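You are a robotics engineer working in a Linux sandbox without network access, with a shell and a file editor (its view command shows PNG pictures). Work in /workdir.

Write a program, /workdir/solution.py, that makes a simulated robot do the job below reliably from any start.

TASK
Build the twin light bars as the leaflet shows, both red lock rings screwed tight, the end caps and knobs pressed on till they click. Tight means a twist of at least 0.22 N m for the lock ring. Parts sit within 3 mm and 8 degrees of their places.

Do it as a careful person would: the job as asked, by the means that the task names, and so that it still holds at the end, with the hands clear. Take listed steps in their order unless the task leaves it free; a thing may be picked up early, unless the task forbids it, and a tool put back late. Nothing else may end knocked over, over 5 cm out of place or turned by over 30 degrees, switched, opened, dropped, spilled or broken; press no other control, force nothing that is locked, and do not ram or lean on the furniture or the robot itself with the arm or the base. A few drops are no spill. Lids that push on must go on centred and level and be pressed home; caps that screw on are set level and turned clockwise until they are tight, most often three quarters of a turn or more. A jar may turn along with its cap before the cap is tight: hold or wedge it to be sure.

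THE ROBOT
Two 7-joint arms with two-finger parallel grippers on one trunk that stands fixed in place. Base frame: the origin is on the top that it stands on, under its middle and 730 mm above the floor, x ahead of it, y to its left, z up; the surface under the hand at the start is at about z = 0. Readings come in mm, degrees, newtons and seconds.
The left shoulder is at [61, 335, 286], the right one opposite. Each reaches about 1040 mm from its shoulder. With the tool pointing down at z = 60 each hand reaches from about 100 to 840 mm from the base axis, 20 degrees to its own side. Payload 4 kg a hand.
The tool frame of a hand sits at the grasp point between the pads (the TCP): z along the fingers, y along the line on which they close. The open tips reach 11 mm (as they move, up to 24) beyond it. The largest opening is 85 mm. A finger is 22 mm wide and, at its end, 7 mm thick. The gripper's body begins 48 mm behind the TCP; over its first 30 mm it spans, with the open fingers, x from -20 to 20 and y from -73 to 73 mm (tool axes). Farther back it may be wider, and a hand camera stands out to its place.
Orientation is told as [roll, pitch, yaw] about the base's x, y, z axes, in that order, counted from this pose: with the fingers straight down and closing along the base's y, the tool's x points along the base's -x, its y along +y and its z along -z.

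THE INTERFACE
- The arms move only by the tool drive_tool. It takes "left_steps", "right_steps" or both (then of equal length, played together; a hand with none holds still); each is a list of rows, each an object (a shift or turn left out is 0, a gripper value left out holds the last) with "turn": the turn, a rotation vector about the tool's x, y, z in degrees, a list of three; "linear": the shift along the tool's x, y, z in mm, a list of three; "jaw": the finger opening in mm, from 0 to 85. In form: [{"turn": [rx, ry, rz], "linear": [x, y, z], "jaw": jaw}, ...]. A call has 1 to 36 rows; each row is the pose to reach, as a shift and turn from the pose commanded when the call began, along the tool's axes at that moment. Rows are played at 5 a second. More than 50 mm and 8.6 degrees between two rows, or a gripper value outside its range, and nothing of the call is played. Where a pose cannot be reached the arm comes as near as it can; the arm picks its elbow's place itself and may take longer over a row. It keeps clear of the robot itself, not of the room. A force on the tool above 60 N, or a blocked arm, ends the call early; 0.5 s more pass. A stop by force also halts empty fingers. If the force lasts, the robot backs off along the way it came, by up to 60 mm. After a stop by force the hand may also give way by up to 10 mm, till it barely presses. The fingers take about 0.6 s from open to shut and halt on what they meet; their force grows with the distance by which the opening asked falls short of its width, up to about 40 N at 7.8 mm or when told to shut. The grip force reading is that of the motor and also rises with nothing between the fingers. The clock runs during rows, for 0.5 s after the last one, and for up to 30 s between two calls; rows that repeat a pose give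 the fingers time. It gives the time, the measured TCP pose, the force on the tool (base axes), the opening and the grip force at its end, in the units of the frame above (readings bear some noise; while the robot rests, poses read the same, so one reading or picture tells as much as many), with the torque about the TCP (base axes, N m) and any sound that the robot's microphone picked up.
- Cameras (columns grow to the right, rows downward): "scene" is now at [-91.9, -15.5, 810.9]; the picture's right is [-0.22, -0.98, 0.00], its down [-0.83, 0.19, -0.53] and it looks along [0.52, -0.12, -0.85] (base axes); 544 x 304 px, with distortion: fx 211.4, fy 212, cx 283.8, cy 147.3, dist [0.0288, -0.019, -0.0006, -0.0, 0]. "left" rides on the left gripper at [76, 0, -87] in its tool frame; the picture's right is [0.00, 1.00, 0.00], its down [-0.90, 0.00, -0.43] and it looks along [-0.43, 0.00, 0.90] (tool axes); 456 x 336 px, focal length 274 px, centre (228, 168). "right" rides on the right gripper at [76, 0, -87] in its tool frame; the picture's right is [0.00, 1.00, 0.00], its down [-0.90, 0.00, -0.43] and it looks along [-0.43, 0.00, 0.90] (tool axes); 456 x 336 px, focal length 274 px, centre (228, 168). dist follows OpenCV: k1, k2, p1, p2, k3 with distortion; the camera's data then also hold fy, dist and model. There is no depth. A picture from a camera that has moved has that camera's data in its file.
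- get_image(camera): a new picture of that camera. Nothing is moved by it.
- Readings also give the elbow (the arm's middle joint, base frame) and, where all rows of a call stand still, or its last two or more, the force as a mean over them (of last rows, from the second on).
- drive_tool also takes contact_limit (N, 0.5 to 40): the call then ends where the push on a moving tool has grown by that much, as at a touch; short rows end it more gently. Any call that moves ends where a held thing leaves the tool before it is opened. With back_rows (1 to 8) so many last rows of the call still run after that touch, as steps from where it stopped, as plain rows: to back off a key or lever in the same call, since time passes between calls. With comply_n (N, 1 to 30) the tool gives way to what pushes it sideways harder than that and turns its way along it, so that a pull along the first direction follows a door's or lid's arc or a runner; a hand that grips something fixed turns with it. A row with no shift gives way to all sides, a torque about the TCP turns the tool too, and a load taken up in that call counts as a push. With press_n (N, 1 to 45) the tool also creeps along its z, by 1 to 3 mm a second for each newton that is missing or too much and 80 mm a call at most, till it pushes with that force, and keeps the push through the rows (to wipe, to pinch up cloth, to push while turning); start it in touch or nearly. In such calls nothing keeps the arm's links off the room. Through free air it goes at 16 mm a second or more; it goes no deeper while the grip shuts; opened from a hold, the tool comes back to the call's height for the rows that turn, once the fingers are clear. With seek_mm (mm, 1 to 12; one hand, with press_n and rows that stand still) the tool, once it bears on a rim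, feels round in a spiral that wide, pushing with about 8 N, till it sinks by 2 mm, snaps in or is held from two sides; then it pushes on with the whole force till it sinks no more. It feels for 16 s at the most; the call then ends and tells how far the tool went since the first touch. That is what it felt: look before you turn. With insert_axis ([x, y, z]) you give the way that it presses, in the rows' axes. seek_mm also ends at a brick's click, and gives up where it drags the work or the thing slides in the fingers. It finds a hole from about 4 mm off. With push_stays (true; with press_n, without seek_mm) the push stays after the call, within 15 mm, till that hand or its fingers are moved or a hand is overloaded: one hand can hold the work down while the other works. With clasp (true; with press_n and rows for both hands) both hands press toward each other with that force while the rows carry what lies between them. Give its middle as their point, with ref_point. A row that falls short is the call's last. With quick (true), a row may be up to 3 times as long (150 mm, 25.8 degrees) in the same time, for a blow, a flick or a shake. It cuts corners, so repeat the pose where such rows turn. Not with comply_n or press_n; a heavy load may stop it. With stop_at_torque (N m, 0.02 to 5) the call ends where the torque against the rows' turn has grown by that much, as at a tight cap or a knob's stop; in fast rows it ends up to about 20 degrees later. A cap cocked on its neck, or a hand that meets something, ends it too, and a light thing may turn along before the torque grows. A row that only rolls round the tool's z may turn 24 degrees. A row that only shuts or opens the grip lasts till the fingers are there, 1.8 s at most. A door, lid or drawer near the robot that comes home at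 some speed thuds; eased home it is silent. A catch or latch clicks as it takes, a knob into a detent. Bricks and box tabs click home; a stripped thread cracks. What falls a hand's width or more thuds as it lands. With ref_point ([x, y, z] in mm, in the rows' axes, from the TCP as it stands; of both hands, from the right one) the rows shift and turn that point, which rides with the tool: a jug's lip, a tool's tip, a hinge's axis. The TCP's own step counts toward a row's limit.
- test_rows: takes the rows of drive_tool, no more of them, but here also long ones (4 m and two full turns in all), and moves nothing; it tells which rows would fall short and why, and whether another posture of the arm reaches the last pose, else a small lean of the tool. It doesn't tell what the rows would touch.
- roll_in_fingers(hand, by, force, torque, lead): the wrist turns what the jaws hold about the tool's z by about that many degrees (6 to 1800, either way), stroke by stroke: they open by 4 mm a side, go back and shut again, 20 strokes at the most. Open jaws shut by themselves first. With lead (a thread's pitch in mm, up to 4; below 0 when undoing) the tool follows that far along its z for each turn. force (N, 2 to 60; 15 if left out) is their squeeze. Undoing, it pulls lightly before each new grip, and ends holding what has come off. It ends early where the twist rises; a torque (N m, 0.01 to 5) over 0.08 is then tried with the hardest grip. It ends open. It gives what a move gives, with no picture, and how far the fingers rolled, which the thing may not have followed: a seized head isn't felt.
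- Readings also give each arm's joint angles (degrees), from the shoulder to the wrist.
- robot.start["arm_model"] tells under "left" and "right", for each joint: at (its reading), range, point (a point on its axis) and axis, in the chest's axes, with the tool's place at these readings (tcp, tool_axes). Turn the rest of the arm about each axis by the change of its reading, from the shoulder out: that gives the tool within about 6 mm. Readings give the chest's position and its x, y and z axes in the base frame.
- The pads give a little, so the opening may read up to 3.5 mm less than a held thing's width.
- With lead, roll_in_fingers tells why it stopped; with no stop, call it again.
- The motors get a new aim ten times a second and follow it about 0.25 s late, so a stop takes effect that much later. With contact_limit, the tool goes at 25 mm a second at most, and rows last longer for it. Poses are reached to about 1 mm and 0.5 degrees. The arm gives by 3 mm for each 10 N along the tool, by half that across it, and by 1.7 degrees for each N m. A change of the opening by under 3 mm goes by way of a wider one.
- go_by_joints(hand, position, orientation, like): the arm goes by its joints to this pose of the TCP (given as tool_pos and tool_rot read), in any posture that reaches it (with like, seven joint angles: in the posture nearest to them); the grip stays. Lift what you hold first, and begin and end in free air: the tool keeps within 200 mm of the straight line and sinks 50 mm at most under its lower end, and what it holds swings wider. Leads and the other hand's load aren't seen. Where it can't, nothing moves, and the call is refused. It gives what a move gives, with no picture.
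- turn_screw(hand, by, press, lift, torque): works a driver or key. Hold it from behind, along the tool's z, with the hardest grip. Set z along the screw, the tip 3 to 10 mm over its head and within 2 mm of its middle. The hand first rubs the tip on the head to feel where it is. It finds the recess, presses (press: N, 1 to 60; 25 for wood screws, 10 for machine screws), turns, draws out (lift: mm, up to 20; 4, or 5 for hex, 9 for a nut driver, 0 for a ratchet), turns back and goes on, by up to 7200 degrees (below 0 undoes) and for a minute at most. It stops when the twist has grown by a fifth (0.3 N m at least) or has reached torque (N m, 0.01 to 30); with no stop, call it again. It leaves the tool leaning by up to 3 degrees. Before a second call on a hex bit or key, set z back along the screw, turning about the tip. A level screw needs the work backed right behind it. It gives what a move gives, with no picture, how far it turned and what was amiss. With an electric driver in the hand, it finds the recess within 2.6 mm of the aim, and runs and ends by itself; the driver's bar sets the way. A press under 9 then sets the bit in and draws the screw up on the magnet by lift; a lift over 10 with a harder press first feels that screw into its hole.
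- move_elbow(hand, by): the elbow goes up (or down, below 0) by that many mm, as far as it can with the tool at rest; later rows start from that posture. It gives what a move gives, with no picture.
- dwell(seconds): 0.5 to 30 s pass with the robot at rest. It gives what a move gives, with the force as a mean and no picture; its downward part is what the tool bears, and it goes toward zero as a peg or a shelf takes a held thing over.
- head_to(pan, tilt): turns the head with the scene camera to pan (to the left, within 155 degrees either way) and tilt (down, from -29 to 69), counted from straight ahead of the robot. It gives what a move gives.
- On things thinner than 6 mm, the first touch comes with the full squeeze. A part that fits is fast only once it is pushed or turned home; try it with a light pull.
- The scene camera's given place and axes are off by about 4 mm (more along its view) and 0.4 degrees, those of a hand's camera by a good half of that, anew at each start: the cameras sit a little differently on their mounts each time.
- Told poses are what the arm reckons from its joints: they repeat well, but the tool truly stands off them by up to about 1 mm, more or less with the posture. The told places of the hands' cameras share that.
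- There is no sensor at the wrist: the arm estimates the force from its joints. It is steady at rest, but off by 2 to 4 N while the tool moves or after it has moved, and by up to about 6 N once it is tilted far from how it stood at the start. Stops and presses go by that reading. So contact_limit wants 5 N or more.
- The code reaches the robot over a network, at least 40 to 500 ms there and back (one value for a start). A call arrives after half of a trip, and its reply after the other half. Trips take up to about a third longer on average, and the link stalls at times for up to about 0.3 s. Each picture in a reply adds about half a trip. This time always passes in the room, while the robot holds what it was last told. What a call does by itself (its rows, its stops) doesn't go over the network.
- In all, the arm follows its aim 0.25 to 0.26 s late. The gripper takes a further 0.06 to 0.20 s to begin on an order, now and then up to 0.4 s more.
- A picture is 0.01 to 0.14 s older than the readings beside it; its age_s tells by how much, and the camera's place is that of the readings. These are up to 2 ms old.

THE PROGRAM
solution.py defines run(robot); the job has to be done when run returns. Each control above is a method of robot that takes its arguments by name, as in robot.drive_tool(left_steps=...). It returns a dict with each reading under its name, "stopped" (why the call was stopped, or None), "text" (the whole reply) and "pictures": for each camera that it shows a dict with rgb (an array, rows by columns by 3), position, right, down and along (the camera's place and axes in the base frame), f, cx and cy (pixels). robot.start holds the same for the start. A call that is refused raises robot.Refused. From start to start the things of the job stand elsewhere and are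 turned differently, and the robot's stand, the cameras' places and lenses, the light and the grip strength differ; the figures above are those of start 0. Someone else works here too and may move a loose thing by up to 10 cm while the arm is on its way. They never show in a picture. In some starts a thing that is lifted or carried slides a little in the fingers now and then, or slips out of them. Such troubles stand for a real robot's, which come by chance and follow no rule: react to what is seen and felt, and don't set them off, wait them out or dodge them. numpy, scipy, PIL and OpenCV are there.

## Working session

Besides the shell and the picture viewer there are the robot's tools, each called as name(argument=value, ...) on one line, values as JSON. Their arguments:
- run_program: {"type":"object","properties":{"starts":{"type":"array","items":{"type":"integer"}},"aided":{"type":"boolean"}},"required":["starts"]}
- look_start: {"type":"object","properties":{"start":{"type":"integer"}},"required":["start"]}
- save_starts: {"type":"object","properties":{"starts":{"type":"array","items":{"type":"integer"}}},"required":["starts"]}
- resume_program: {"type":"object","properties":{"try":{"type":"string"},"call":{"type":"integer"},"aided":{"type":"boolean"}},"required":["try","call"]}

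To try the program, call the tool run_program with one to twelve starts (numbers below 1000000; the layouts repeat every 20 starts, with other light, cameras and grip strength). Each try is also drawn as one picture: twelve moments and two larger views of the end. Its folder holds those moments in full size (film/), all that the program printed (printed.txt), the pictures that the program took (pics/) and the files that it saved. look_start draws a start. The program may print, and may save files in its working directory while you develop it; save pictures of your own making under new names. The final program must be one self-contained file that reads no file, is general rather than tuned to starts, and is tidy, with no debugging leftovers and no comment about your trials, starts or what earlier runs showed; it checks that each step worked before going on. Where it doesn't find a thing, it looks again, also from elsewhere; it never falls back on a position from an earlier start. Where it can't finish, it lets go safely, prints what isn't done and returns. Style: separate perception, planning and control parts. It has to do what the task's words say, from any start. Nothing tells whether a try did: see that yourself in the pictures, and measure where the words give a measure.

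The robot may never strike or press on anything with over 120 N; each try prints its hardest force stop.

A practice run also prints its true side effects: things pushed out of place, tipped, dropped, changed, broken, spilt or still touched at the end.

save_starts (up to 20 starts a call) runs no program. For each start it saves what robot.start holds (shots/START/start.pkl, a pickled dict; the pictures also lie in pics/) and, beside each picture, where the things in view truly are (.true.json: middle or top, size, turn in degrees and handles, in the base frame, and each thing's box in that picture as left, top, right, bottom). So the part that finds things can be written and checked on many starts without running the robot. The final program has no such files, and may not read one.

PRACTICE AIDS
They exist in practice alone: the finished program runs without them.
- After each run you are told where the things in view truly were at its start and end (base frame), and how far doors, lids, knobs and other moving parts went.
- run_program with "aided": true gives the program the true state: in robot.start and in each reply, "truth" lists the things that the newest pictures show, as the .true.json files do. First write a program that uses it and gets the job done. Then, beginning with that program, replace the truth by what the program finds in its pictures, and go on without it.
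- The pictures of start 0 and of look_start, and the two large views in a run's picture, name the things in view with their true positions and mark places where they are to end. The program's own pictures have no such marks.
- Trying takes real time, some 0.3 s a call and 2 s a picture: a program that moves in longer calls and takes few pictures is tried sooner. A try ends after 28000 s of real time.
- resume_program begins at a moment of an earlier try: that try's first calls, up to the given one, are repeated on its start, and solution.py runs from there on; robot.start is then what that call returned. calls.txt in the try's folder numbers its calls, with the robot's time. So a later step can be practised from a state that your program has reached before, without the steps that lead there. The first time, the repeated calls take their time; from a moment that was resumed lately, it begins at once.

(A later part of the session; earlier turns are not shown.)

```bash
cd /workdir/dev; cat src/g_plan.py src/h_arm.py
```

```text
class Terrain:
    """The heights of all obstacles, grown by a series of margins."""
    MARGINS = (-5, -2.5, 0, 2.5, 5, 7.5, 10, 15)
    COSTS = np.array([np.inf, 100, 42, 18, 8, 3.5, 1.5, 0.5])
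    OVER_ALL_PARTS = DECK + STICK.height + 8

    def __init__(self, clutter, parts):
        self.heights = np.maximum(heights_of(parts), clutter)
        self.layers = np.dstack([(cv2.dilate if margin > 0 else cv2.erode)(self.heights, disc(abs(margin))) + margin
                                 for margin in self.MARGINS])

    def overlaps(self, points):
        return self.layers[tuple(cells_of(points).T)] - points[:, 2:]

    def crowding(self, points):
        """A cost for how near these points come to an obstacle or to the robot's own columns."""
        room = length(points[::5, None, :2] - COLUMNS).min() - COLUMN_RADIUS
        return self.COSTS[(self.overlaps(points) > 0).any(0) | np.less(room, self.MARGINS)].max(initial=0)

    def blocks(self, points):
        return (self.heights[tuple(cells_of(points).T)] > points[:, 2]).any()

    def way(self, side, start, goal, openings, load=None):
        """Poses that take a hand and its load to the goal in an arch over everything.

        An empty hand stays higher than any part could stand, as parts may have been moved.
        """
        points = np.vstack([hand_points(round(opening)) for opening in openings] + ([load.points] if load else []))
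        floor = 15 if load or apart(start, goal) < 30 else self.OVER_ALL_PARTS
        route = route_between(side, start, goal)
        bodies = [carry(pose, points) for pose in route]
        lifts = [max(self.overlaps(body)[:, -1].max(), floor - body[:, 2].min()) for body in bodies]
        needed = ndimage.maximum_filter1d([pose[2, 3] + lift for pose, lift in zip(route, lifts)], 5)
        arch = np.minimum(np.maximum.accumulate(needed), np.maximum.accumulate(needed[::-1])[::-1])
        corners = [start] + [raised(pose, max(height - pose[2, 3], 0)) for pose, height in zip(route, arch)] + [goal]
        return [pose for a, b in zip(corners, corners[1:]) for pose in line_between(a, b, 34 if apart(a, b) > 0.1 else 20)]


LOOK_HEIGHT, HOVER_GAP, HOVER_BACK = 50, 20, 25
PICK_SLACK, TIGHT_SLACK = 16, 8
MOST_LEAN, TIP_GAP = 62, 1.5
DETOUR_COST, RETRY_COST = 15, 30


def grip_on(kind, yaw=0, tilt=0):
    """The usual grip of an upright part, with the pads as deep at any tilt of the tool."""
    pinch = tip_reach(kind.width) - 4
    lowest = 4 * np.cos(np.radians(tilt)) + 11 * abs(np.sin(np.radians(tilt)))
    tool = tool_pose(0, 0, kind.grip_height - pinch - 4 + lowest, yaw, tilt) @ pose_of((0, 0, -pinch))
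    return Load(kind, inverse(tool), kind.width)


@lru_cache
def all_grips(kind):
    """Every way to hold a part, across its axis or by its ends, each with a cost for how slight it is."""
    pinches = [(tool_pose(0, 0, z, yaw, tilt), width) for z, yaw, width in kind.holds for tilt in range(0, 360, 15)]
    if kind.height < WIDE_OPEN - 5:
        pinches += [(pose_of(kind.middle, (turn, 0, 0)) @ tool_pose(0, 0, 0, 0, tilt), kind.height)
                    for turn in (90, -90) for tilt in range(0, kind.symmetry or 1, 90)]
    grips = [(0, grip_on(kind, yaw)) for yaw in (0, 180)]
    for (tool, width), aside, depth in product(pinches, (0, 4, -4), (3, 8)):
        held = inverse(tool @ pose_of((aside, 0, depth - tip_reach(width))))
        if carry(held, kind.shape.corners)[:, 2].min() > -45:
            grips.append(((10 - depth) / 2 + abs(aside) / 8 + width / 30, Load(kind, held, width)))
    return grips


@lru_cache
def spins(step):
    """The turns about z by all multiples of a step."""
    return np.array([upright(yaw=yaw) for yaw in range(0, 360, step)])


def alike(kind, pose):
    """The poses that are the same to a part as this one."""
    return pose @ spins(kind.symmetry or 10)


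def handy(tool):
    """Whether a tool points more or less down, closes more or less on the level and has its camera off the table."""
    return -tool[2, 2] > np.cos(np.radians(MOST_LEAN)) and abs(tool[2, 1]) < 0.3 and tool[2] @ CAMERA_MOUNT[:, 3] > 35


def tip_height(tool, opening):
    return carry(tool, finger_hulls(opening)[:2])[..., 2].min()


def ways_down(load):
    """The ways to set a load on the table at the origin, as (cost, its pose), from the cheapest up.

    A squat part may be let go with a slight lean, from which it settles on its base.
    """
    turns = [(0, (0, 0, 0))] + [(2 * DETOUR_COST, turn) for turn in 90 * np.vstack([np.eye(3)[:2], -np.eye(3)[:2]])]
    if load.kind.height <= 30:
        turns += [(4, turn / 5) for _, turn in turns[1:]]
    if load.kind is TUBE:
        turns.append((0, (0, 180, 0)))
    ways = []
    for cost, turn in turns:
        pose = pose_of(turn=turn) @ pose_of(-load.kind.middle)
        pose = raised(pose, -carry(pose, load.kind.shape.corners)[:, 2].min())
        tool = pose @ inverse(load.pose)
        fall = max(TIP_GAP - tip_height(tool, load.width), 0)
        if handy(tool) and fall < 200 / load.kind.height:
            ways.append((cost + fall + lean_of(tool @ DOWN) / 8, raised(pose, fall)))
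    return sorted(ways, key=lambda way: way[0])


@dataclass
class Move:
    """A way to take a part to a goal: the arm, how it holds the part, and the tool's pose at both ends."""
    cost: float = np.inf
    side: str = None
    load: Load = None
    release: np.ndarray = None
    grasp: np.ndarray = None
    part: Part = None
    opening: float = 0  # of the fingers as they come down around the part
    seat: Part = None  # none where the goal is a free spot on the table


class Planner:
    """Chooses parts, arms and grips that are in reach and keep the hand clear."""

    def __init__(self, bench):
        self.bench = bench
        self.tried = []  # (side, tool pose) that the present step has used without getting done

    def terrain(self, without=None):
        return Terrain(self.bench.clutter, [part for part in self.bench.known() if part is not without])

    def terrain_at(self, seat):
        """The obstacles around a seat, without what stands on it or under it."""
        bench = self.bench
        beside = [other.placed(bench.plinth.pose) for other in bench.fitted if other not in bench.below(seat)]
        return Terrain(bench.clutter, beside + bench.loose)

    def effort(self, side, tool, terrain, rise):
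        """A cost for an arm to come down to a tool pose and to rise from it again."""
        posture = Posture(side, tool)
        if terrain.blocks(posture.forearm_points()):
            return np.inf
        tries = sum(side == other_side and length((tool - other)[:3, 3]) < 60 and angle_between(tool, other) < 25
                    for other_side, other in self.tried)
        return max(posture.strain(), Posture(side, raised(tool, rise)).strain()) + RETRY_COST * tries

    def easiest(self, side, tools, terrain, opening, rise=LOOK_HEIGHT, surcharges=0):
        """The cost and the index of the easiest of these poses for an arm to come down to."""
        efforts = np.array([self.effort(side, tool, terrain, rise) for tool in tools]) + surcharges
        best = np.inf, 0
        for index in np.argsort(efforts):
            if efforts[index] < best[0]:
                best = min(best, (efforts[index] + terrain.crowding(carry(tools[index], hand_points(opening))), index))
        return best

    # ---- Moves

    def to_seat(self, seat):
        """The cheapest move of a standing part to this seat."""
        kind, goal, best = seat.kind, self.bench.plinth.pose @ seat.pose, Move()
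        terrains = {part: self.terrain(without=part) for part in self.bench.loose if part.kind is kind and part.stands}
        at_seat, rise, opening = self.terrain_at(seat), kind.entry + HOVER_GAP, kind.width + PICK_SLACK
        yaws = {ADAPTER: range(0, 90, 15), BATTERY: (0, 180)}.get(kind, (0,))
        for tilt, yaw, side in product((0, 10, -10, 20, -20, 30, -30, 40, -40), yaws, SIDES):
            if abs(tilt) / 4 + 1 > best.cost:
                break
            load = grip_on(kind, yaw, tilt)
            releases = alike(kind, goal) @ inverse(load.pose)
            placing, release = self.easiest(side, releases, at_seat, kind.width + TIGHT_SLACK, rise)
            for part, terrain in terrains.items():
                grasps = alike(kind, part.pose) @ inverse(load.pose)
                picking, grasp = self.easiest(side, grasps, terrain, opening, max(goal[2, 3] + rise, 130))
                cost = picking + placing + abs(tilt) / 4 + apart(part.pose, goal) / 200
                if cost < best.cost:
                    best = Move(cost, side, load, releases[release], grasps[grasp], part, opening, seat)
        return best

    def free_spots(self, terrain):
        """A few places in the work area with the most room around them, each with a cost."""
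        room = CELL * ndimage.distance_transform_edt(terrain.heights < 0)
        costs = (80 - room).clip(0) / 10 + length((GRID - (330, 0)) / (100, 200))
        costs[self.bench.work_area == 0] = np.inf
        spots = []
        for _ in range(5):
            cell = np.unravel_index(costs.argmin(), costs.shape)
            spots.append((costs[cell], GRID[cell]))
            costs[length(GRID - GRID[cell]) < 90] = np.inf
        return [(cost - spots[0][0], spot) for cost, spot in spots if cost < np.inf]

    def righting_cost(self, goal, terrain):
        """A cost for taking up a part that lies like this with a leaning tool, so as to stand it up."""
        heading = np.degrees(np.arctan2(goal[1, 2], goal[0, 2]))
        tools = [tool_pose(*goal[:2, 3], 28, heading + turn, tilt) for turn, tilt in ((0, 45), (180, -45))]
        return min(self.easiest(side, tools, terrain, 40)[0] for side in SIDES)

    def landing(self, side, load, terrain, spots, limit=np.inf):
        """The cheapest way under a limit for an arm to set its load down on one of the spots."""
        best = Move(limit)
        for (way_cost, rest), (spot_cost, spot) in product(ways_down(load), spots):
            if way_cost + spot_cost + 1 > best.cost:
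                continue
            goals = upright(*spot) @ spins(30) @ rest
            surcharges = [way_cost + spot_cost + terrain.crowding(Part(load.kind, goal).points)
                          + (self.righting_cost(goal, terrain) if abs(rest[2, 2]) < 0.5 else 0) for goal in goals]
            releases = goals @ inverse(load.pose)
            cost, index = self.easiest(side, releases, terrain, load.width + PICK_SLACK, 130, surcharges)
            if cost < best.cost:
                best = Move(cost, side, load, releases[index])
        return best

    def put_down(self, side, load):
        terrain = self.terrain()
        return self.landing(side, load, terrain, self.free_spots(terrain))

    def set_aside(self, part):
        """The cheapest move of a part to a free spot: upright, or else so that the next move can right it."""
        terrain = self.terrain(without=part)
        spots, options, best = self.free_spots(terrain), [], Move()
        poses = part.pose @ spins(part.kind.symmetry if part.kind.symmetry and part.stands or part.kind is BATTERY else 15)
        for slightness, load in all_grips(part.kind):
            grasps = [tool for tool in poses @ inverse(load.pose) if handy(tool) and tip_height(tool, load.width) > TIP_GAP]
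            ways = ways_down(load) if grasps else []
            if ways:
                costs = [slightness + lean_of(tool @ DOWN) / 8 + 10 * abs(tool[2, 1]) for tool in grasps]
                options.append((min(costs) + ways[0][0], ways[0][0], load, grasps, costs))
        for (least, way_cost, load, grasps, costs), side in product(sorted(options, key=lambda option: option[0]), SIDES):
            if least + 3 > best.cost:
                break
            opening = min(load.width + TIGHT_SLACK + 2, WIDE_OPEN)
            picking, grasp = self.easiest(side, grasps, terrain, opening, 130, costs)
            move = self.landing(side, load, terrain, spots, best.cost - picking - 1) if picking < np.inf else Move()
            if move.side:
                best = replace(move, cost=picking + move.cost, grasp=grasps[grasp], part=part, opening=opening)
        return best

    def first_aside(self, parts):
        """The move that sets aside the first of these parts that can be taken."""
        return next((move for move in map(self.set_aside, parts) if move.side), Move())

    def next_move(self, seat):
        """The move that serves this seat best. Fallen parts are stood up first, and parts in the way are set aside."""
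        loose = self.bench.loose
        wanted = [part for part in loose if part.kind is seat.kind]
        move = self.first_aside(sorted((part for part in loose if not part.stands), key=lambda part: -part.middle[2]))
        if move.side:
            return move
        move = self.to_seat(seat)
        for detour in map(self.set_aside, wanted) if move.cost > 3 * DETOUR_COST else ():
            move = min(move, replace(detour, cost=detour.cost + 2 * DETOUR_COST), key=lambda move: move.cost)
        if move.side or not wanted:
            return move
        gaps = {part: min(length(part.middle - other.middle) for other in wanted) for part in loose}
        return self.first_aside(sorted((part for part in loose if 0 < gaps[part] < 130), key=gaps.get))

    # ---- Places to look and to work from

    def close_lookouts(self, spot):
        """An arm, and tool poses from which its camera sees a spot from near by and from all sides."""
        terrain = self.terrain()
        floor = DECK + 30 + max(kind.height * (self.bench.lacking(kind) > 0) for kind in KINDS)
        plans = {side: [] for side in SIDES}
        for quarter in range(0, 360, 90):
            tools, costs = [], []
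            for turn, (slant, tilt), distance in product((0, -30, 30), ((35, 0), (35, -20), (15, 0), (15, 20)),
                                                         (180, 220, 280, 360, 440)):
                tool = tool_pose(0, 0, 0, quarter + turn, tilt)
                eye = carry(tool_pose(*spot, quarter + turn, -slant), (0, 0, -distance))
                tools.append(shifted(tool, eye - (tool @ CAMERA_MOUNT)[:3, 3]))
                hidden = terrain.blocks(np.linspace(spot, eye, 60)[8:])
                costs.append(distance / 50 + abs(turn) / 60 - slant / 20 + 8 * hidden + 99 * (tools[-1][2, 3] < floor))
            for side, plan in plans.items():
                cost, index = self.easiest(side, tools, terrain, WIDE_OPEN, 20, costs)
                plan += [(cost - 20, tools[index])] if cost < 20 else []
        side = min(plans, key=lambda side: sum(cost for cost, _ in plans[side]))
        return side, sorted((tool for _, tool in plans[side]), key=lambda tool: Posture(side, tool).roll)

    def label_lookout(self, battery):
        """An arm and a tool pose that see one long side of the battery, with a frame in which that side faces -y."""
        options = [(frame @ tool_pose(0, -25, 95, yaw, tilt), frame)
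                   for frame, yaw, tilt in product(battery.pose @ spins(180), (90, 60, 120), (0, -20))]
        tools, terrain = [tool for tool, _ in options], self.terrain()
        _, index, side = min((*self.easiest(side, tools, terrain, WIDE_OPEN), side) for side in SIDES)
        return side, *options[index]

    def over_seat(self, seat, near_side):
        """An arm and its easiest grasp from straight above on a part that is on its seat."""
        tools = alike(seat.kind, self.bench.plinth.pose @ seat.pose) @ inverse(grip_on(seat.kind).pose)
        terrain, opening = self.terrain_at(seat), seat.kind.width + TIGHT_SLACK
        _, index, side = min((*self.easiest(side, tools, terrain, opening, surcharges=3 * (side != near_side)), side)
                             for side in SIDES)
        return side, tools[index]


# =============================================================================
# Control
# =============================================================================


class Setback(Exception):
    """A step did not go as planned."""


class OutOfReach(Setback):
    """An arm cannot get to a pose from its present posture."""


class Arm:
    """One arm with its gripper and its camera."""

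    def __init__(self, robot, side, sounds):
        self.robot, self.side, self.sounds = robot, side, sounds
        self.mount = CAMERA_MOUNT
        self.load = None
        self.read(robot.start)
        self.aim = self.pose

    def read(self, reply):
        """Takes the readings from a reply, and gives the reason if its call was stopped."""
        def reading(name):
            return np.array(reply[f"{self.side}_{name}"], float)

        turn = Rotation.from_euler("xyz", reading("tool_rot"), degrees=True).as_rotvec(degrees=True)
        self.pose = pose_of(reading("tool_pos"), turn) @ DOWN
        self.opening, self.joints, self.elbow = float(reading("width")), reading("joint angles"), reading("elbow")
        self.sounds += [line[6:].strip() for line in reply["text"].splitlines() if line.startswith("heard:")]
        if "heard:" in reply["text"] or reply["stopped"] and "changed by as much" not in reply["stopped"]: note("reply", str(reply["stopped"])[:95], self.sounds[-2:], reading("ft_force"))  #DEV
        self.reply = reply  #DEV
        return reply["stopped"]

    def holds_load(self):
        return self.load is not None and self.opening > self.load.width - 4

    def rows(self, poses, **more):
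        steps = [inverse(self.aim) @ pose for pose in poses]
        return {f"{self.side}_steps": [{"linear": step[:3, 3].tolist(), "turn": turn_of(step).tolist(), **more}
                                       for step in steps]}

    def can_follow(self, *legs):
        """Whether the arm can go through these lists of poses, as far as that can be tested."""
        skip = sum(map(len, legs)) // 30 + 1
        try:
            reply = self.robot.test_rows(**self.rows([pose for leg in legs for pose in leg[::-skip][::-1]]))
        except self.robot.Refused:
            note("test refused")  #DEV
            return True
        if "fall short" in reply["text"]: note("test", reply["text"][:200].replace("\n", " "))  #DEV
        return "fall short" not in reply["text"]

    def drive(self, poses, jaw=None, **options):
        """Plays the poses as rows, and gives the reason if that was stopped."""
        for first in range(0, len(poses), 36):
            batch = poses[first:first + 36]
            rows = self.rows(batch) if jaw is None else self.rows(batch, jaw=float(min(jaw, WIDE_OPEN)))
            reply = self.robot.drive_tool(**rows, **options)
            stopped = self.read(reply)
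            short = length((self.pose - batch[-1])[:3, 3]) > 8 or angle_between(self.pose, batch[-1]) > 3
            self.aim = self.pose if stopped or short else batch[-1]
            if short and not stopped: note("short", batch[-1][:3, 3], lean_and_yaw(batch[-1]), self.pose[:3, 3], self.joints, [x[:200] for x in self.reply["text"].splitlines() if not x.startswith(("left_", "right_", "chest", "head", "clock"))])  #DEV
            if self.load and (not self.holds_load() or "left the tool" in str(stopped)):
                raise Setback(f"the {self.load.kind.name} slipped out of the fingers")
            if stopped:
                return stopped
            if short and "out of reach" in reply["text"]:
                raise OutOfReach(f"the {self.side} arm fell short")
            if short:
                raise Setback(f"the {self.side} arm was held back")
        return None

    def move(self, poses, jaw=None, **options):
        """Plays the poses and comes to rest; any stop is a setback."""
        easing = line_between(([self.aim] + poses)[-2], poses[-1], 7)
        stopped = self.drive(poses[:-1] + easing + poses[-1:], jaw, **options)
        if stopped:
            raise Setback(stopped)

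    def slide(self, goal, stride=15, **options):
        """Goes straight to a pose."""
        self.move(line_between(self.aim, goal, stride), **options)

    def rise(self, height):
        """Goes straight up, as far as the arm reaches."""
        with suppress(OutOfReach):
            self.slide(raised(self.aim, height))

    def travel(self, goal, terrain, jaw=None):
        """Goes over all obstacles to the goal."""
        openings = {self.opening, self.opening if jaw is None else jaw}
        self.move(terrain.way(self.side, self.aim, goal, openings, self.load), jaw)

    def awkward(self):
        """Whether the shoulder, the elbow or the wrist has drifted toward its limits."""
        swivel = Posture(self.side, self.pose).swivel(self.elbow)
        return self.joints[[1, 5]].min() < 6 or np.abs(self.joints[[0, 2, 4]]).max() > 135 or not -45 < swivel < 65

    def unwind(self, pose):
        """Goes by the joints into the usual posture, with the tool pointing down at this pose."""
        with suppress(self.robot.Refused):
            self.read(self.robot.go_by_joints(hand=self.side, position=pose[:3, 3].tolist(),
                                              orientation=[0, 0, float(yaw_of(pose @ DOWN))], like=PARKED_JOINTS))
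            self.aim = self.pose
        if self.awkward(): note("unwind failed", self.joints)  #DEV

    def push(self, goal, stride, force):
        """Goes toward a pose till something pushes back with this force."""
        with suppress(OutOfReach):
            self.drive(line_between(self.aim, goal, stride), contact_limit=force)

    def roll(self, torque):
        """Screws on what is between the fingers for a while, and gives the reason if that was stopped."""
        stopped = self.read(self.robot.roll_in_fingers(hand=self.side, by=1500, force=25, torque=torque, lead=THREAD_LEAD))
        self.aim = self.pose
        return stopped

    def set_jaw(self, opening):
        self.drive([self.aim], opening)

    def let_go(self, slack):
        opening, self.load = self.load.width + slack, None
        self.set_jaw(opening)

    def look(self, tag=""):
        """Takes a picture; it also tells the tool's pose more finely than the readings do."""
        reply = self.robot.get_image(camera=self.side)
        view = View(reply["pictures"][self.side], self.mount, self.opening)
        self.aim = view.tool
        record(self, reply, view, tag)  #DEV
        return view
```

```bash
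cd /workdir/dev; cat src/i_build.py src/z_dev.py; cat drop_hook.py mk.sh mkdrop.sh brief.sh env.py
```

```text
class Builder:
    """Does the job step by step, with one arm at a time."""
    TRIES = 20

    def __init__(self, robot):
        self.robot = robot
        self.sounds = []
        self.arms = {side: Arm(robot, side, self.sounds) for side in SIDES}
        self.arm = self.arms["left"]
        self.bench = Bench()
        self.planner = Planner(self.bench)
        self.first_rounds, self.rounds = [], 0

    # ---- Getting about

    def go(self, goal, jaw=None):
        """Takes the working hand to a pose; where its arm meets a limit, once more from the usual posture."""
        terrain = self.planner.terrain()
        self.planner.tried.append((self.arm.side, goal))
        try:
            self.arm.travel(goal, terrain, jaw)
        except OutOfReach:
            self.park(self.arm)
            self.arm.travel(goal, terrain, jaw)
        self.planner.tried.pop()

    def park(self, arm):
        """Takes an arm out of the way and into its usual posture."""
        goal = raised(own_side(arm.side, *PARKED), arm.load.kind.height if arm.load else 0)
        if apart(arm.aim, goal) > 10:
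            try:
                arm.travel(goal, self.planner.terrain())
            except OutOfReach:
                arm.rise(max(goal[2, 3] - arm.aim[2, 3], 0))
        if np.abs(arm.joints - PARKED_JOINTS).max() > 30 or arm.awkward() or apart(arm.aim, goal) > 10:
            arm.unwind(goal)

    def use(self, side):
        """Makes this arm the working one, in a good posture and with the other one out of its way."""
        for other in SIDES.keys() - {side}:
            self.park(self.arms[other])
        self.arm = self.arms[side]
        if self.arm.awkward():
            self.park(self.arm)

    # ---- Looking around

    def look_from(self, tool, tag=""):
        """A picture from a pose, or from as near to it as the arm comes."""
        with suppress(OutOfReach):
            self.go(tool, WIDE_OPEN)
        return self.arm.look(tag)

    def look_around(self, steps):
        """Rounds of pictures of the whole table: one round for each step aside from the lookouts."""
        rounds = [[] for _ in steps]
        for side in SIDES:
            self.use(side)
            for (x, y, *rest), (views, (dx, dy)) in product(LOOKOUTS, zip(rounds, steps)):
                views.append(self.look_from(own_side(side, x + dx, y + dy, *rest), "survey"))
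        return rounds

    def calibrate(self, side):
        """Finds a camera's true place on its hand by looking at the plinth from several sides."""
        self.use(side)
        x, y = self.bench.plinth.pose[:2, 3]
        tools = [tool_pose(x - 20, y, z, SIDES[side] * yaw) for yaw, z in ((0, 190), (90, 160), (180, 140), (250, 170))]
        mount = self.bench.calibrate([self.look_from(tool, "calib") for tool in tools])
        if mount is None:
            raise Setback("the plinth is not seen clearly")
        self.arm.mount = mount

    def get_bearings(self):
        """Finds the plinth, the cameras' places, the parts and the obstacles; from other places at each try."""
        self.use("right")
        steps = np.add(STEREO_STEPS, (-15 * (self.rounds % 3), 20 * (self.rounds % 2)))
        self.rounds += 1
        rounds = self.look_around(steps)
        if not self.bench.find_plinth(rounds):
            raise Setback("the plinth is not found")
        for side in reversed(SIDES):
            self.calibrate(side)
        for views in rounds:
            for view, (side, _) in zip(views, product(SIDES, LOOKOUTS)):
                view.pose = view.tool @ self.arms[side].mount
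        self.bench.take_stock(rounds[0])
        for view in sum(rounds, []):
            view.cache.clear()
        self.bench.map_clutter(rounds)
        self.first_rounds = list(zip(steps, rounds))
        note("STEP", "battery pack", self.arm.reply["clock"])  #DEV
        return True

    def inspect(self, kind, spot):
        """Looks closely for a missing part around a spot, and tells whether it is there."""
        side, tools = self.planner.close_lookouts(spot)
        self.use(side)
        note("inspect", kind.name, spot, side, len(tools))  #DEV
        return len(tools) > 1 and self.bench.identify([self.look_from(tool, "close") for tool in tools], kind, spot)

    def take_stock(self, seat):
        """Checks all parts' places, and searches for the parts that are missing; from other places each time."""
        step, first_views = self.first_rounds[self.rounds % len(self.first_rounds)]
        self.rounds += 1
        views, = self.look_around([step])
        self.bench.review(views)
        if seat in self.bench.fitted or self.bench.lacking(seat.kind):
            self.come_over(seat)
        for kind in KINDS:
            for spot in self.bench.suspects(views, first_views, kind) if self.bench.lacking(kind) else ():
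                if self.bench.lacking(kind):
                    self.inspect(kind, spot)

    # ---- Picking up and putting down

    def locate(self, part, least=1.0, tag=""):
        """Looks at a loose part and brings its pose up to date; it is a setback if it has gone."""
        if self.bench.locate(self.arm.look(tag), part) < least:
            self.bench.forget(part)
            raise Setback(f"the {part.kind.name} is not where it was")

    def read_label(self, battery):
        """Turns the battery's frame so that its print faces -y, toward the knobs as the leaflet has it."""
        side, lookout, battery.pose = self.planner.label_lookout(battery)
        self.use(side)
        self.go(lookout, WIDE_OPEN)
        self.locate(battery, tag="label")
        if not shows_label(self.arm.look(), battery.pose):
            battery.pose = battery.pose @ upright(yaw=180)

    def rehearse(self, move):
        """Whether the working arm can make the whole move from its present posture."""
        above, terrain = raised(move.grasp, LOOK_HEIGHT), self.planner.terrain(without=move.part)
        return self.arm.can_follow(terrain.way(move.side, self.arm.aim, above, [move.opening]), [move.grasp],
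                                   terrain.way(move.side, move.grasp, move.release, [move.load.width], move.load))

    def approach(self, seat):
        """Brings an open hand over the next part to move, and gives the move as a close look bears it out."""
        for part in self.bench.loose:
            if part.kind is seat.kind is BATTERY and part.stands:
                self.read_label(part)
        for _ in range(10):
            move = self.planner.next_move(seat)
            if move.side is None:
                raise Setback(f"no {seat.kind.name} is found within reach")
            note("plan", move.part.kind.name, "to seat" if move.seat else "aside", move.side, round(move.cost, 1), move.load.width, move.grasp[:3, 3], lean_and_yaw(move.grasp)[0], round(lean_and_yaw(move.grasp)[1]), move.release[:3, 3], lean_and_yaw(move.release)[0], round(lean_and_yaw(move.release)[1]), "ends at lean", round(lean_of(move.release @ move.load.pose)))  #DEV
            self.use(move.side)
            self.planner.tried.append((move.side, move.grasp))
            if not self.rehearse(move):
                self.planner.tried.append((move.side, move.release))
                continue
            planned = copy(move.part)
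            self.go(raised(move.grasp, LOOK_HEIGHT), move.opening)
            self.locate(move.part, tag="above")
            if length(move.part.middle - planned.middle) < 5 and angle_between(move.part.pose, planned.pose) < 12:
                return replace(move, grasp=move.part.pose @ inverse(planned.pose) @ move.grasp)
            self.planner.tried.pop()
        raise Setback(f"no way is found to take the {seat.kind.name}")

    def pick(self, move):
        """Comes down around the part, notes how it sits between the fingers, and grips it."""
        arm, part, load = self.arm, move.part, copy(move.load)
        arm.slide(raised(move.grasp, LOOK_HEIGHT - 5))
        arm.slide(move.grasp, 5, contact_limit=12)
        self.locate(part, least=0.3, tag="at")
        seen = inverse(arm.aim) @ part.pose
        offset = (seen - load.pose)[:3, 3]
        if part.stands and length(offset) > 5:
            raise Setback(f"the {part.kind.name} has moved")
        load.pose = shifted(load.pose, offset * (1, 0, 1))
        if part.kind is ADAPTER:
            load.pose = load.pose @ upright(yaw=wrapped(yaw_of(inverse(load.pose) @ seen), 90))
        self.bench.forget(part)
        arm.set_jaw(0)
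        note("grip", offset, arm.opening, arm.joints)  #DEV
        if not -3.6 < arm.opening - load.width < 2:
            arm.set_jaw(move.opening)
            raise Setback(f"the {part.kind.name} is not properly in the fingers")
        arm.load = load

    def watch_load(self, tag=""):
        """Takes a picture, brings the load's pose up to date by it, and gives it without the load."""
        view, load = self.arm.look(tag), self.arm.load
        fit = fit_load(view, load)
        view.fits.append((load.kind.name, fit.pose))  #DEV
        if fit.support > LEAST_SUPPORT:
            load.pose = inverse(view.tool) @ fit.pose
        return view.without(load.placed(view.tool).hulls())

    def put_down(self, move):
        """Sets the load gently on the table, and looks how it has come to rest."""
        arm, goal = self.arm, Part(move.load.kind, move.release @ move.load.pose)
        self.go(raised(move.release, HOVER_GAP))
        self.watch_load("aside")
        release = goal.pose @ inverse(arm.load.pose)
        arm.slide(raised(release, 8), 4)
        arm.push(raised(release, -0.5), 1.5, 6)
        arm.let_go(PICK_SLACK)
        self.bench.forget(goal)
        arm.rise(Terrain.OVER_ALL_PARTS - tip_height(release, move.load.width))
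        return self.inspect(goal.kind, goal.middle)

    # ---- Fitting

    def line_up(self, move):
        """Brings the load just over its seat, and gives the tool's pose with the load seated."""
        def seated(place):
            tools = alike(kind, place) @ inverse(self.arm.load.pose)
            return min(tools, key=lambda tool: angle_between(move.release, tool))

        kind = move.seat.kind
        goal = seated(self.bench.plinth.pose @ move.seat.pose)
        self.go(shifted(raised(goal, kind.entry + HOVER_GAP), goal[:3, 0] * (-HOVER_BACK, -HOVER_BACK, 0)))
        place = self.bench.sight(self.watch_load("hover"), move.seat)
        if place is None:
            raise Setback(f"the seat of the {kind.name} is not seen")
        self.arm.slide(raised(seated(place), kind.entry + HOVER_GAP - 4))
        for _ in range(3):
            over = raised(seated(place), kind.entry + 5)
            self.arm.slide(over, 4, contact_limit=12)
            self.watch_load("over")
            if length((raised(seated(place), kind.entry + 5) - over)[:3, 3]) < 1.5:
                break
        note("over", (self.arm.aim - seated(place))[:2, 3])  #DEV
        return seated(place)

    def clicked(self):
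        """Whether a catch has been heard to take in this step, and not to let go since."""
        heard = " ".join(self.sounds)
        return heard.rfind("snap") > heard.rfind("pop")

    def push_home(self, kind, goal):
        """Lowers the load onto its seat, and tells whether it has gone in."""
        landing = raised(goal, THREAD_LENGTH if kind is RING else 0)
        for force in (8, 14) if kind.clicks else (8,):
            self.arm.push(raised(landing, -12), 2.8 if kind is TUBE else 1.5, force)
            gap = self.arm.pose[2, 3] - landing[2, 3]
            note("push", round(gap, 1), self.sounds)  #DEV
            if self.clicked() or gap > kind.entry - 4:
                break
        return self.clicked() or gap < (SEATED if kind is RING else kind.entry / 2)

    def insert(self, move):
        """Puts the load on its seat; where it catches on the way in, tries again a little to the side."""
        arm, kind = self.arm, move.seat.kind
        for x, y, yaw in ((0, 0, 0), (0, 0, 0), (0.9, 0, 4), (-0.9, 0, -4), (0, 0.9, -4), (0, -0.9, 4)):
            goal = self.line_up(move) @ arm.load.pose @ upright(x, y, 0, yaw) @ inverse(arm.load.pose)
            arm.slide(raised(goal, kind.entry + 3))
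            if self.push_home(kind, goal):
                break
        else:
            raise Setback(f"the {kind.name} does not go onto its seat")
        arm.let_go(TIGHT_SLACK)
        self.bench.fitted.append(move.seat)
        arm.rise(LOOK_HEIGHT)

    def come_over(self, seat):
        """Looks at a seat from straight above, and gives the tool's pose for the usual grip on the part there."""
        side, tool = self.planner.over_seat(seat, self.arm.side)
        self.use(side)
        self.go(raised(tool, LOOK_HEIGHT), seat.kind.width + TIGHT_SLACK)
        view, before = self.arm.look("come"), self.bench.plinth.pose
        self.bench.follow_plinth(view.without(seat.placed(before).hulls(), 6))
        self.bench.check_seat(view, seat)
        return self.bench.plinth.pose @ inverse(before) @ tool

    def press(self, seat, tool):
        """Presses a knob or a cap home with the shut fingertips."""
        on_top = raised(tool, seat.kind.height + tip_reach(0) - seat.kind.grip_height)
        self.arm.set_jaw(0)
        self.arm.slide(raised(on_top, seat.kind.entry + 3), 6)
        for force in (10, 20):
            if not self.clicked():
                self.arm.push(raised(on_top, -12), 1.5, force)
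                note("press", round(self.arm.pose[2, 3] - on_top[2, 3], 1), self.sounds)  #DEV
        self.arm.rise(LOOK_HEIGHT - seat.kind.height)
        self.arm.set_jaw(seat.kind.width + TIGHT_SLACK)

    def tighten(self, tool):
        """Screws a lock ring down till it takes well over the twist asked for."""
        self.arm.slide(raised(tool, THREAD_LENGTH - 1), 5, contact_limit=12)
        for _ in range(4):
            stopped = self.arm.roll(1.6 * TIGHT_TWIST)
            note("roll", self.arm.reply["fingers rolled"], self.arm.pose[:3, 3] - tool[:3, 3])  #DEV
            if stopped or self.arm.pose[2, 3] < tool[2, 3] - SEATED:
                break
        self.arm.rise(LOOK_HEIGHT)
        if "torque asked for" not in str(stopped):
            raise Setback("the lock ring has not come tight")

    def make_fast(self, seat):
        """Makes sure that a part is on its seat, and screws or presses it home if it is of that sort."""
        tool = self.come_over(seat)
        if seat not in self.bench.fitted:
            raise Setback(f"the {seat.kind.name} is not on its seat")
        self.planner.tried.append((self.arm.side, tool))
        if seat.kind is RING:
            self.tighten(tool)
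        elif seat.kind.clicks:
            self.press(seat, tool)

    def advance(self, seat):
        """Makes the next move toward filling a seat, and tells whether its part is fitted and fast."""
        fast = False
        if seat not in self.bench.fitted:
            move = self.approach(seat)
            self.pick(move)
            if move.seat is None:
                if not self.put_down(move):
                    raise Setback(f"the {move.part.kind.name} has not stayed where it was put")
                return False
            self.insert(move)
            fast = self.clicked() if seat.kind.clicks else seat.kind is not RING
        if not fast:
            self.make_fast(seat)
        if self.bench.check_seat(self.arm.look("seat"), seat) > SEATED:
            raise Setback(f"the {seat.kind.name} is not down on its seat")
        return True

    # ---- The whole job

    def free_hand(self):
        """Sets down what the working hand holds, or lifts the empty hand clear."""
        arm = self.arm
        if arm.holds_load():
            move = self.planner.put_down(arm.side, arm.load)
            if move.side is None:
                raise Setback(f"there is no room for the {arm.load.kind.name}")
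            self.put_down(move)
        else:
            if arm.load:
                self.bench.forget(arm.load.placed(arm.pose))
                arm.let_go(TIGHT_SLACK)
            arm.rise(np.clip(340 - arm.aim[2, 3], 0, 2 * LOOK_HEIGHT))

    def persist(self, step, recover=None):
        """Repeats a step till it tells that it is done; after a setback, frees the hand and recovers first."""
        troubled = False
        self.planner.tried.clear()
        self.sounds.clear()
        for _ in range(self.TRIES):
            try:
                if troubled:
                    self.free_hand()
                if troubled and recover:
                    recover()
                troubled = False
                if step():
                    return True
            except (Setback, self.robot.Refused) as setback:
                print(f"Setback: {setback}.")
                note("SETBACK", setback)  #DEV
                troubled = True
        return False

    def withdraw(self):
        self.free_hand()
        self.park(self.arm)
        return True

    def build(self):
        """Does the job as far as it can, and gives the seats that are left."""
        left = list(SEATS)
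        if self.persist(self.get_bearings):
            while left and self.persist(partial(self.advance, left[0]), partial(self.take_stock, left[0])):
                left.pop(0)
                if left: note("STEP", left[0].kind.name, self.arm.reply["clock"])  #DEV
        self.persist(self.withdraw)
        return left


def run(robot):
    try:  #DEV
        left = Builder(robot).build()
    finally: dump()  #DEV
    print(f"Not done: {', '.join(seat.kind.name for seat in left)}." if left else "The twin light bars are built.")


import pickle, time
LOG=[]
import io
NOTES=io.StringIO()
np.set_printoptions(precision=1,suppress=True,linewidth=200)
def record(arm,reply,view,tag):
    p=dict(reply['pictures'][arm.side]); p['rgb']=None
    view.number=len(LOG); view.fits=[]
    LOG.append(dict(tag=tag,side=arm.side,pic=p,mount=arm.mount,width=arm.opening,truth=reply.get('truth'),fits=view.fits))
def dump(): open('notes.txt','w').write(NOTES.getvalue()); pickle.dump(LOG,open('log.pkl','wb'))
def note(*a): print('   ',len(LOG)-1,*[('%.1f'%x if isinstance(x,float) and abs(x)>1 and x!=round(x,2) else ' '.join(map(str,x)) if isinstance(x,tuple) else x) for x in a],file=NOTES,flush=True)


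DROPS={}
_travel=Arm.travel; _init=Builder.__init__
def _new_init(self,robot):
    global RNG
    RNG=np.random.default_rng(int(abs(sum(robot.start['left_tool_pos']))*10)+SEED)
    for k in RNG.choice(len(KINDS),NDROPS,replace=False): DROPS[KINDS[k]]=int(RNG.integers(sum(s.kind is KINDS[k] for s in SEATS)))+1
    note('DROPS',[(k.name,n) for k,n in DROPS.items()])
    _init(self,robot)
def _new_travel(self,goal,terrain,jaw=None):
    if self.load and self.load.kind in DROPS:
        DROPS[self.load.kind]-=1
        if DROPS[self.load.kind]==0:
            poses=terrain.way(self.side,self.aim,goal,[self.opening],self.load)
            k=int(RNG.integers(3,len(poses)))
            self.drive(poses[:k]); load,self.load=self.load,None
            note('DROP',load.kind.name,(self.aim@load.pose)[:3,3])
            self.drive((poses[k:]+poses[-1:]*4)[:4],load.width+6); self.load=load
            self.drive([self.aim],0)
    _travel(self,goal,terrain,jaw)
Arm.travel=_new_travel; Builder.__init__=_new_init
#!/bin/bash
cd /workdir/dev; cat src/*.py > ../solution.py; python3 -c "import sys; sys.path.insert(0,'/workdir'); import solution" && wc -l ../solution.py
python3 lint.py
#!/bin/bash
cd /workdir/dev; ./mk.sh; (echo "SEED=$1; NDROPS=$2"; cat drop_hook.py) >> ../solution.py
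#!/bin/bash
# brief.sh GLOB : only the noteworthy lines
for d in /workdir/runs/$1; do echo "== $d"; grep -E "DROP|SETBACK|SLID|short|test |identify.* 0\.[3-9][0-9]?$|inspect|suspects|review gone|aside|press|unwind|thud|pop|crack" $d/notes.txt | cut -c1-${2:-170}; done
from tools import *
import time,resource
for f in sorted(glob.glob('/workdir/dev/src/[a-g]*.py')): exec(open(f).read())
def note(*a): pass
def rss(): return resource.getrusage(resource.RUSAGE_SELF).ru_maxrss//1024
K={k.name:k for k in (PLINTH,BATTERY,WHITE_KNOB,BLUE_KNOB,ADAPTER,RING,STICK,TUBE,CAP)}
def runs(*pats): return sorted(sum([glob.glob('/workdir/runs/'+a) for a in pats],[]))
def mkbench(s):
    L=load(runs(s)[0]); L=L[:max(i for i,l in enumerate(L) if l['tag']=='calib')+1]
    b=Bench()
    V=[mkview(View,l) for l in L if l['tag'] in('survey','stereo')]; b.find_plinth([V[k::3] for k in range(3)])
    m={side:b.calibrate([mkview(View,l) for l in L if l['tag']=='calib' and l['side']==side]) for side in SIDES}
    V=[mkview(View,l,m[l['side']]) for l in L if l['tag'] in('survey','stereo')]
    b.take_stock(V[::3]); b.map_clutter([V[k::3] for k in range(3)])
    return b,V
def rest(kind,x,y,yaw,turn):
    p=upright(yaw=yaw)@pose_of(turn=turn)@pose_of(-kind.middle)
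    return shifted(p,(x,y,-carry(p,kind.shape.corners)[:,2].min()))
def desc(m):
    if not m.side: return 'NONE'
    return f"{m.side} c{m.cost:.1f} w{m.load.width:.0f} leanG {lean_of(m.grasp@DOWN):.0f} tipG {tip_height(m.grasp,m.load.width):.1f} leanR {lean_of(m.release@DOWN):.0f} ends {lean_of(m.release@m.load.pose):.0f} at {np.round((m.release@m.load.pose)[:3,3])}"
```

```bash
cd /workdir/dev; ./brief.sh '022_start14' 200 | head -50; cat /workdir/runs/022_start14/printed.txt | head -30
```

```text
== /workdir/runs/022_start14
    -1 DROPS [('battery pack', 1), ('lock ring', 1), ('light stick', 2), ('foot adapter', 2)]
    53 DROP battery pack [324.   23.3  67.7]
    53 SETBACK the battery pack slipped out of the fingers
    68 suspects battery pack [328  35  36] [324  23  39] [349  38  39]
    68 inspect battery pack [327.5  35.   36. ] left 4
    72 identify battery pack [331.   38.6  43.2] lean 103 0.85 0.47 overlap 0.33 0.58
    72 SETBACK no battery pack is found within reach
    87 suspects battery pack [330  40  26] [324  23  39] [349  38  39]
    87 inspect battery pack [330.  40.  26.] left 4
    91 identify battery pack [332.7  36.8  43.7] lean 42 0.9 0.47 overlap 0.21 0.61
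    91 plan battery pack aside left 12.2 36 [342.9  51.   62.9] [-34.4  24.8   0. ] 70 [ 190.  -137.5   41. ] [ 0. -0.  0.] 120 ends at lean 0
    92 SETBACK the battery pack is not where it was
    107 suspects battery pack [330  38  36] [333  37  39] [349  38  39]
    107 inspect battery pack [330.   37.5  36. ] left 4
    111 identify battery pack [329.5  35.9  41.3] lean 88 0.9 0.49 overlap 0.33 0.63
    111 SETBACK no battery pack is found within reach
    126 suspects battery pack [328  35  36] [333  37  39] [349  38  39]
    126 inspect battery pack [327.5  35.   36. ] left 4
    130 identify battery pack [333.2  36.6  43.6] lean 70 0.76 0.31 overlap 0.29 0.42
    130 plan battery pack aside right 28.6 36 [344.6  41.6  64.6] [-10.4  26.7   0. ] -126 [286.4 154.9  44.4] [13.5 23.4 -0. ] -30 ends at lean 18
    131 SETBACK the battery pack is not where it was
    146 suspects battery pack [330  40  26] [333  37  39] [349  38  39]
    146 inspect battery pack [330.  40.  26.] left 4
    150 identify battery pack [328.2  33.7  37.3] lean 26 0.77 0.83 overlap 0.25 0.7
    150 plan battery pack aside left 14.7 36 [330.4  39.1  57.8] [-10.1   4.    0. ] 66 [ 191.9 -140.8   36. ] [13.   7.5 -0. ] 120 ends at lean 0
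    151 SETBACK the battery pack is not where it was
    166 suspects battery pack [330  38  36] [328  34  39] [349  38  39]
    166 inspect battery pack [330.   37.5  36. ] left 4
    170 identify battery pack [331.1  33.2  43.6] lean 93 0.99 0.47 overlap 0.33 0.68
    170 SETBACK no battery pack is found within reach
    185 suspects battery pack [328  35  36] [328  34  39] [349  38  39]
    185 inspect battery pack [327.5  35.   36. ] left 4
    189 identify battery pack [328.4  33.7  39.2] lean 70 0.88 0.47 overlap 0.21 0.6
    189 plan battery pack aside left 32.3 56 [324.8  38.3  55.1] [-8.5 -1.   0. ] 147 [ 255.5 -276.1   24.7] [-49.4  28.5   0. ] 60 ends at lean 18
    190 SETBACK the battery pack is not where it was
    205 suspects battery pack [330  38  36] [328  34  39] [349  38  39]
    205 inspect battery pack [330.   37.5  36. ] left 4
    209 identify battery pack [332.1  36.9  43.9] lean 86 0.92 0.47 overlap 0.0 0.63
    209 plan battery pack aside right 24.1 56 [345.   26.6  50.8] [35.1 43.7 -0. ] -37 [ 195.  -140.4   31.9] [15. 26. -0.] 150 ends at lean 0
    210 SETBACK the battery pack is not where it was
    225 suspects battery pack [330  38  36] [332  37  39] [349  38  39]
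    225 inspect battery pack [330.   37.5  36. ] left 4
    229 identify battery pack [331.9  39.   43.4] lean 71 0.96 0.46 overlap 0.29 0.65
    229 SETBACK no battery pack is found within reach
    243 review gone battery pack [322.1  28.8  38.5] 0.0
    244 suspects battery pack [328  35  26] [332  39  39] [349  38  39]
    244 inspect battery pack [327.5  35.   26. ] left 4
    248 identify battery pack [330.3  39.8  42.8] lean 67 0.99 0.58 overlap 0.29 0.76
    248 SETBACK no battery pack is found within reach
Setback: the battery pack slipped out of the fingers.
Setback: no battery pack is found within reach.
Setback: the battery pack is not where it was.
Setback: no battery pack is found within reach.
Setback: the battery pack is not where it was.
Setback: the battery pack is not where it was.
Setback: no battery pack is found within reach.
Setback: the battery pack is not where it was.
Setback: the battery pack is not where it was.
Setback: no battery pack is found within reach.
Setback: no battery pack is found within reach.
Setback: no battery pack is found within reach.
Setback: the battery pack is not where it was.
Setback: the battery pack is not where it was.
Setback: no battery pack is found within reach.
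Setback: no battery pack is found within reach.
Setback: no battery pack is found within reach.
Setback: the battery pack is not where it was.
Setback: the battery pack is not where it was.
Setback: the battery pack is not where it was.
Not done: battery pack, white knob, blue knob, foot adapter, foot adapter, lock ring, lock ring, light stick, light stick, diffuser tube, diffuser tube, light stick, light stick, diffuser tube, diffuser tube, end cap, end cap.
```

```bash
cd /workdir/dev; ./brief.sh '022_start15' 330 | head -90
```

```text
== /workdir/runs/022_start15
    -1 DROPS [('white knob', 1), ('light stick', 4), ('battery pack', 1), ('diffuser tube', 2)]
    53 DROP battery pack [ 350.9 -155.2  101.1]
    53 SETBACK the battery pack slipped out of the fingers
    67 review gone light stick [ 405.3 -155.5    0. ] 0.2
    68 suspects light stick [ 410 -158  103] [ 408 -150    8] [ 325 -220   26] [ 365 -200   36] [ 95   5 103] [ 355 -225   16] [ 375 -148    8] [-15 -80 103] [ 328 -170    8] [ 410 -157   54] [ 405 -155   11] [340  27  39]
    68 inspect light stick [ 410.  -157.5  103. ] right 4
    72 identify light stick [ 410.3 -156.4   53.9] lean 0 0.61 0.74 overlap 0.0 0.52
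    72 suspects battery pack [ 370 -178   16] [ 351 -125   11] [340  27  39]
    72 inspect battery pack [ 370.  -177.5   16. ] right 4
    76 identify battery pack [ 370.2 -174.9   18.2] lean 90 0.89 0.99 overlap 0.0 0.88
    76 plan battery pack aside left 24.5 56 [ 360.4 -168.3   34.5] [-16.8 -25.    0. ] -34 [ 270.9 -319.7   35.3] [-36.4  21.    0. ] 60 ends at lean 18
    79 held [-1.6 -0.1] -0.0 0.25 [4.3 6.3] 6.7 0.71 SLID
    79 inspect battery pack [ 265.  -330.    19.1] right 4
    83 identify battery pack [ 264.8 -331.4   15.2] lean 1 0.83 0.99 overlap 0.0 0.82
    87 SETBACK the battery pack slipped out of the fingers
    102 suspects battery pack [ 278 -265   16] [ 278 -200  103] [ 282 -257   11] [340  27  39]
    102 inspect battery pack [ 277.5 -265.    16. ] right 4
    106 identify battery pack [ 278.3 -262.8   18.1] lean 90 0.85 0.99 overlap 0.0 0.84
    106 plan battery pack aside left 36.3 56 [ 280.6 -269.4   29.6] [-0.  -0.3  0. ] 110 [ 347.5 -223.    29.5] [-0.  0.  0.] -90 ends at lean 90
    109 inspect battery pack [ 347.5 -230.    18. ] right 4
    113 identify battery pack [ 348.1 -231.    18.1] lean 90 0.86 0.99 overlap 0.0 0.86
    113 plan battery pack aside right 17.5 56 [ 348.  -243.3   29.1] [45.  -0.1  0. ] 90 [297.  229.5  27.3] [22.5 39.  -0. ] -30 ends at lean 0
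    113 test right hand would fall short: row 10, 11, 12, 13, 14, 15, 16, 17, 18, 19 (row 10: joint 4 at its end (1 is at the shoulder); short by 2.0 mm and 167.0 degrees; another posture of the arm reaches the la
    113 plan battery pack aside left 32.8 56 [ 348.1 -224.5   35.1] [15. -0.  0.] 90 [215.9  39.3  21.3] [ 49.4 -28.5   0. ] -120 ends at lean 18
    115 SETBACK the battery pack slipped out of the fingers
    130 suspects battery pack [ 372 -215   16] [ 392 -165  103] [ 331 -181   11] [341  27  39]
    130 inspect battery pack [ 372.5 -215.    16. ] right 4
    134 identify battery pack [ 371.5 -212.4   18.1] lean 90 0.88 0.98 overlap 0.0 0.88
    134 plan battery pack aside right 35.0 56 [ 372.8 -205.4   29.5] [-0.3 -0.   0. ] -101 [ 344.  -223.9   29.5] [-0.  0.  0.] -60 ends at lean 90
    137 inspect battery pack [ 347.5 -230.    18. ] right 4
    141 identify battery pack [ 347.8 -229.6   17.7] lean 90 0.84 0.98 overlap 0.0 0.83
    141 plan battery pack aside right 17.2 56 [ 355.3 -242.7   25.9] [39.  22.5 -0. ] -60 [ 351.6 -237.    30.1] [39.  22.5 -0. ] 120 ends at lean 0
    141 test right hand would fall short: row 19, 20, 21 (row 19: joint 4 at its end (1 is at the shoulder); short by 2.0 mm and 160.0 degrees; another posture of the arm reaches the last pose)
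    141 plan battery pack aside right 21.3 56 [ 354.7 -241.6   27.8] [13.   7.5 -0. ] 120 [282.9 232.4  35.3] [ 28.5 -49.4   0. ] -150 ends at lean 18
    141 test right hand would fall short: row 10, 11, 12, 13, 14, 15 (row 10: joint 4 at its end (1 is at the shoulder); short by 3.0 mm and 128.0 degrees; another posture of the arm reaches the last pose)
    141 plan battery pack aside right 34.7 30.0 [ 347.8 -229.6   32.7] [ 0. -0.  0.] -150 [287.5 235.   33. ] [-0.  0.  0.] -150 ends at lean 90
    144 inspect battery pack [287.5 235.   18. ] left 4
    148 identify battery pack [286.8 235.3  18. ] lean 90 0.84 0.97 overlap 0.0 0.83
    148 plan battery pack aside right 17.2 56 [289.6 230.3  28. ] [26.2 15.  -0. ] -60 [ 354.2 -233.8   27.6] [21.  36.4 -0. ] 150 ends at lean 18
    150 SETBACK the battery pack slipped out of the fingers
    165 suspects battery pack [280 220   8] [281 216  15] [301 128  39] [340  27  39]
    165 inspect battery pack [280. 220.   8.] left 4
    169 identify battery pack [280.6 215.8  15.1] lean 1 0.82 0.97 overlap 0.0 0.81
    178 DROP white knob [358.7 196.9  62. ]
    178 SETBACK the white knob slipped out of the fingers
    193 suspects white knob [355 178  16] [138 360  26] [ 435 -155    8] [354 177   8] [321  82  39] [341  26  53]
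    193 inspect white knob [355.  177.5  16. ] left 4
    197 identify white knob [353.5 177.    8. ] lean 0 0.64 0.99 overlap 0.0 0.63
    205 held [-0.5 -0. ] -0.0 0.09 [-6.4  4.8] -0.1 0.29 SLID
    206 held [0.5 0. ] 0.0 0.17 [11.  -0.3] 10.5 0.52 SLID
    207 held [-0.3 -0. ] -0.0 0.1 [11.9  2.1] 11.1 0.34 SLID
    209 held [-0.1 -0. ] 0.0 0.1 [10.5  4.2] 8.9 0.33 SLID
    210 held [-0. -0.] -0.0 0.0 [-5.9 -8.6] 8.9 0.29 SLID
    211 held [-0.3 -0. ] -0.0 0.1 [13.   0.3] 12.5 0.43 SLID
    212 held [0.2 0. ] 0.0 0.07 [ 8.9 -9.5] 6.5 0.23 SLID
    213 SETBACK the blue knob is not on its seat
    228 suspects blue knob [330  20  36] [313  53  50] [341  27  53]
    228 inspect blue knob [330.  20.  36.] left 4
    232 identify blue knob [329.   21.1  37.9] lean 89 0.6 0.91 overlap 0.0 0.57
    232 plan blue knob aside left 70.3 19.6 [331.7  27.   55. ] [-29.   35.1   0. ] -159 [ 257.5 -317.    27.7] [-23.4 -13.5   0. ] 120 ends at lean 18
    234 SETBACK the blue knob is not where it was
    249 suspects blue knob [330  20  48] [318  52   8] [332  16   8] [329  22  53] [341  27  53]
    249 inspect blue knob [330.  20.  48.] left 4
    253 identify blue knob [329.1  21.1  38. ] lean 89 0.64 0.92 overlap 0.0 0.61
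    253 plan blue knob aside left 124.5 19.6 [336.9  26.1  52.1] [-28.6  51.5   0. ] 24 [ 337.3 -230.    27.1] [  0. -12.   0.] 0 ends at lean 18
    256 held [1.9 0.3] 0.1 0.69 [0.9 1.6] 1.4 0.92 SLID
    256 inspect blue knob [ 347.5 -230.    13.7] right 4
    260 identify blue knob [ 345.1 -229.7    8. ] lean 1 0.93 0.99 overlap 0.0 0.92
    283 short [338.  -50.2 112.5] [ 8.1  5.9 -0. ] 125.83356095878955 [ 478.6 -179.5  317.2] [ 54.7  62.8 -42.7   2.   52.9 114.8  98.4] ['left hand out of reach, approached as far as the arm can: row 16 (row 16: joint 4 at its end (1 is at the shoulder); short by 10.0 mm and 0.0 degrees)', "left joints allow a turn about the to
    299 SETBACK the diffuser tube slipped out of the fingers
    314 suspects diffuser tube [202 120  26] [315  50   8] [318 135 235] [207 118  39] [261 110  11] [342  27  53]
    314 inspect diffuser tube [202.5 120.   26. ] right 4
    318 identify diffuser tube [207.4 118.2  39.4] lean 0 0.76 0.95 overlap 0.0 0.74
    320 DROP diffuser tube [286.5 105.5 177. ]
    320 reply None ['thud'] [-0.8  1.4 -0.5]
    320 SETBACK the diffuser tube slipped out of the fingers
    335 suspects diffuser tube [252 105   8] [228 100  26] [298  65 132] [318 100  58] [342  27  53]
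    335 inspect diffuser tube [252.5 105.    8. ] right 4
    339 identify diffuser tube [237.1 102.4  13.8] lean 89 0.66 0.98 overlap 0.0 0.65
    339 plan diffuser tube aside right 19.1 27.6 [202.4 102.   30.5] [ -5.8 -31.7   0. ] -172 [ 230.  -100.    73.6] [-60.   0.   0.] -90 ends at lean 180
    342 held [-0.3 -0. ] -0.0 0.06 [ 8.2 -0.9] 17.3 0.31 SLID
    342 short [230.  -99.9  81.1] [-60.   0.   0.] -90.00000000000001 [232.4 -99.8  91.9] [ 46.7  68.7 -44.9  87.9  38.  106.9 -19.3] ["right joints allow a turn about the tool's z of: [230.0, -200.0]"]
    342 SETBACK the right arm was held back
    343 inspect diffuser tube [ 230.  -117.5   39.2] left 4
    347 identify diffuser tube [ 230.1 -109.    39. ] lean 0 0.76 0.93 overlap 0.0 0.74
    365 push -0.2 ['thud']
    378 DROP light stick [242.4 176.2 109.1]
    378 reply None ['thud'] [ 0.2  0.5 -0.3]
    378 SETBACK the light stick slipped out of the fingers
```

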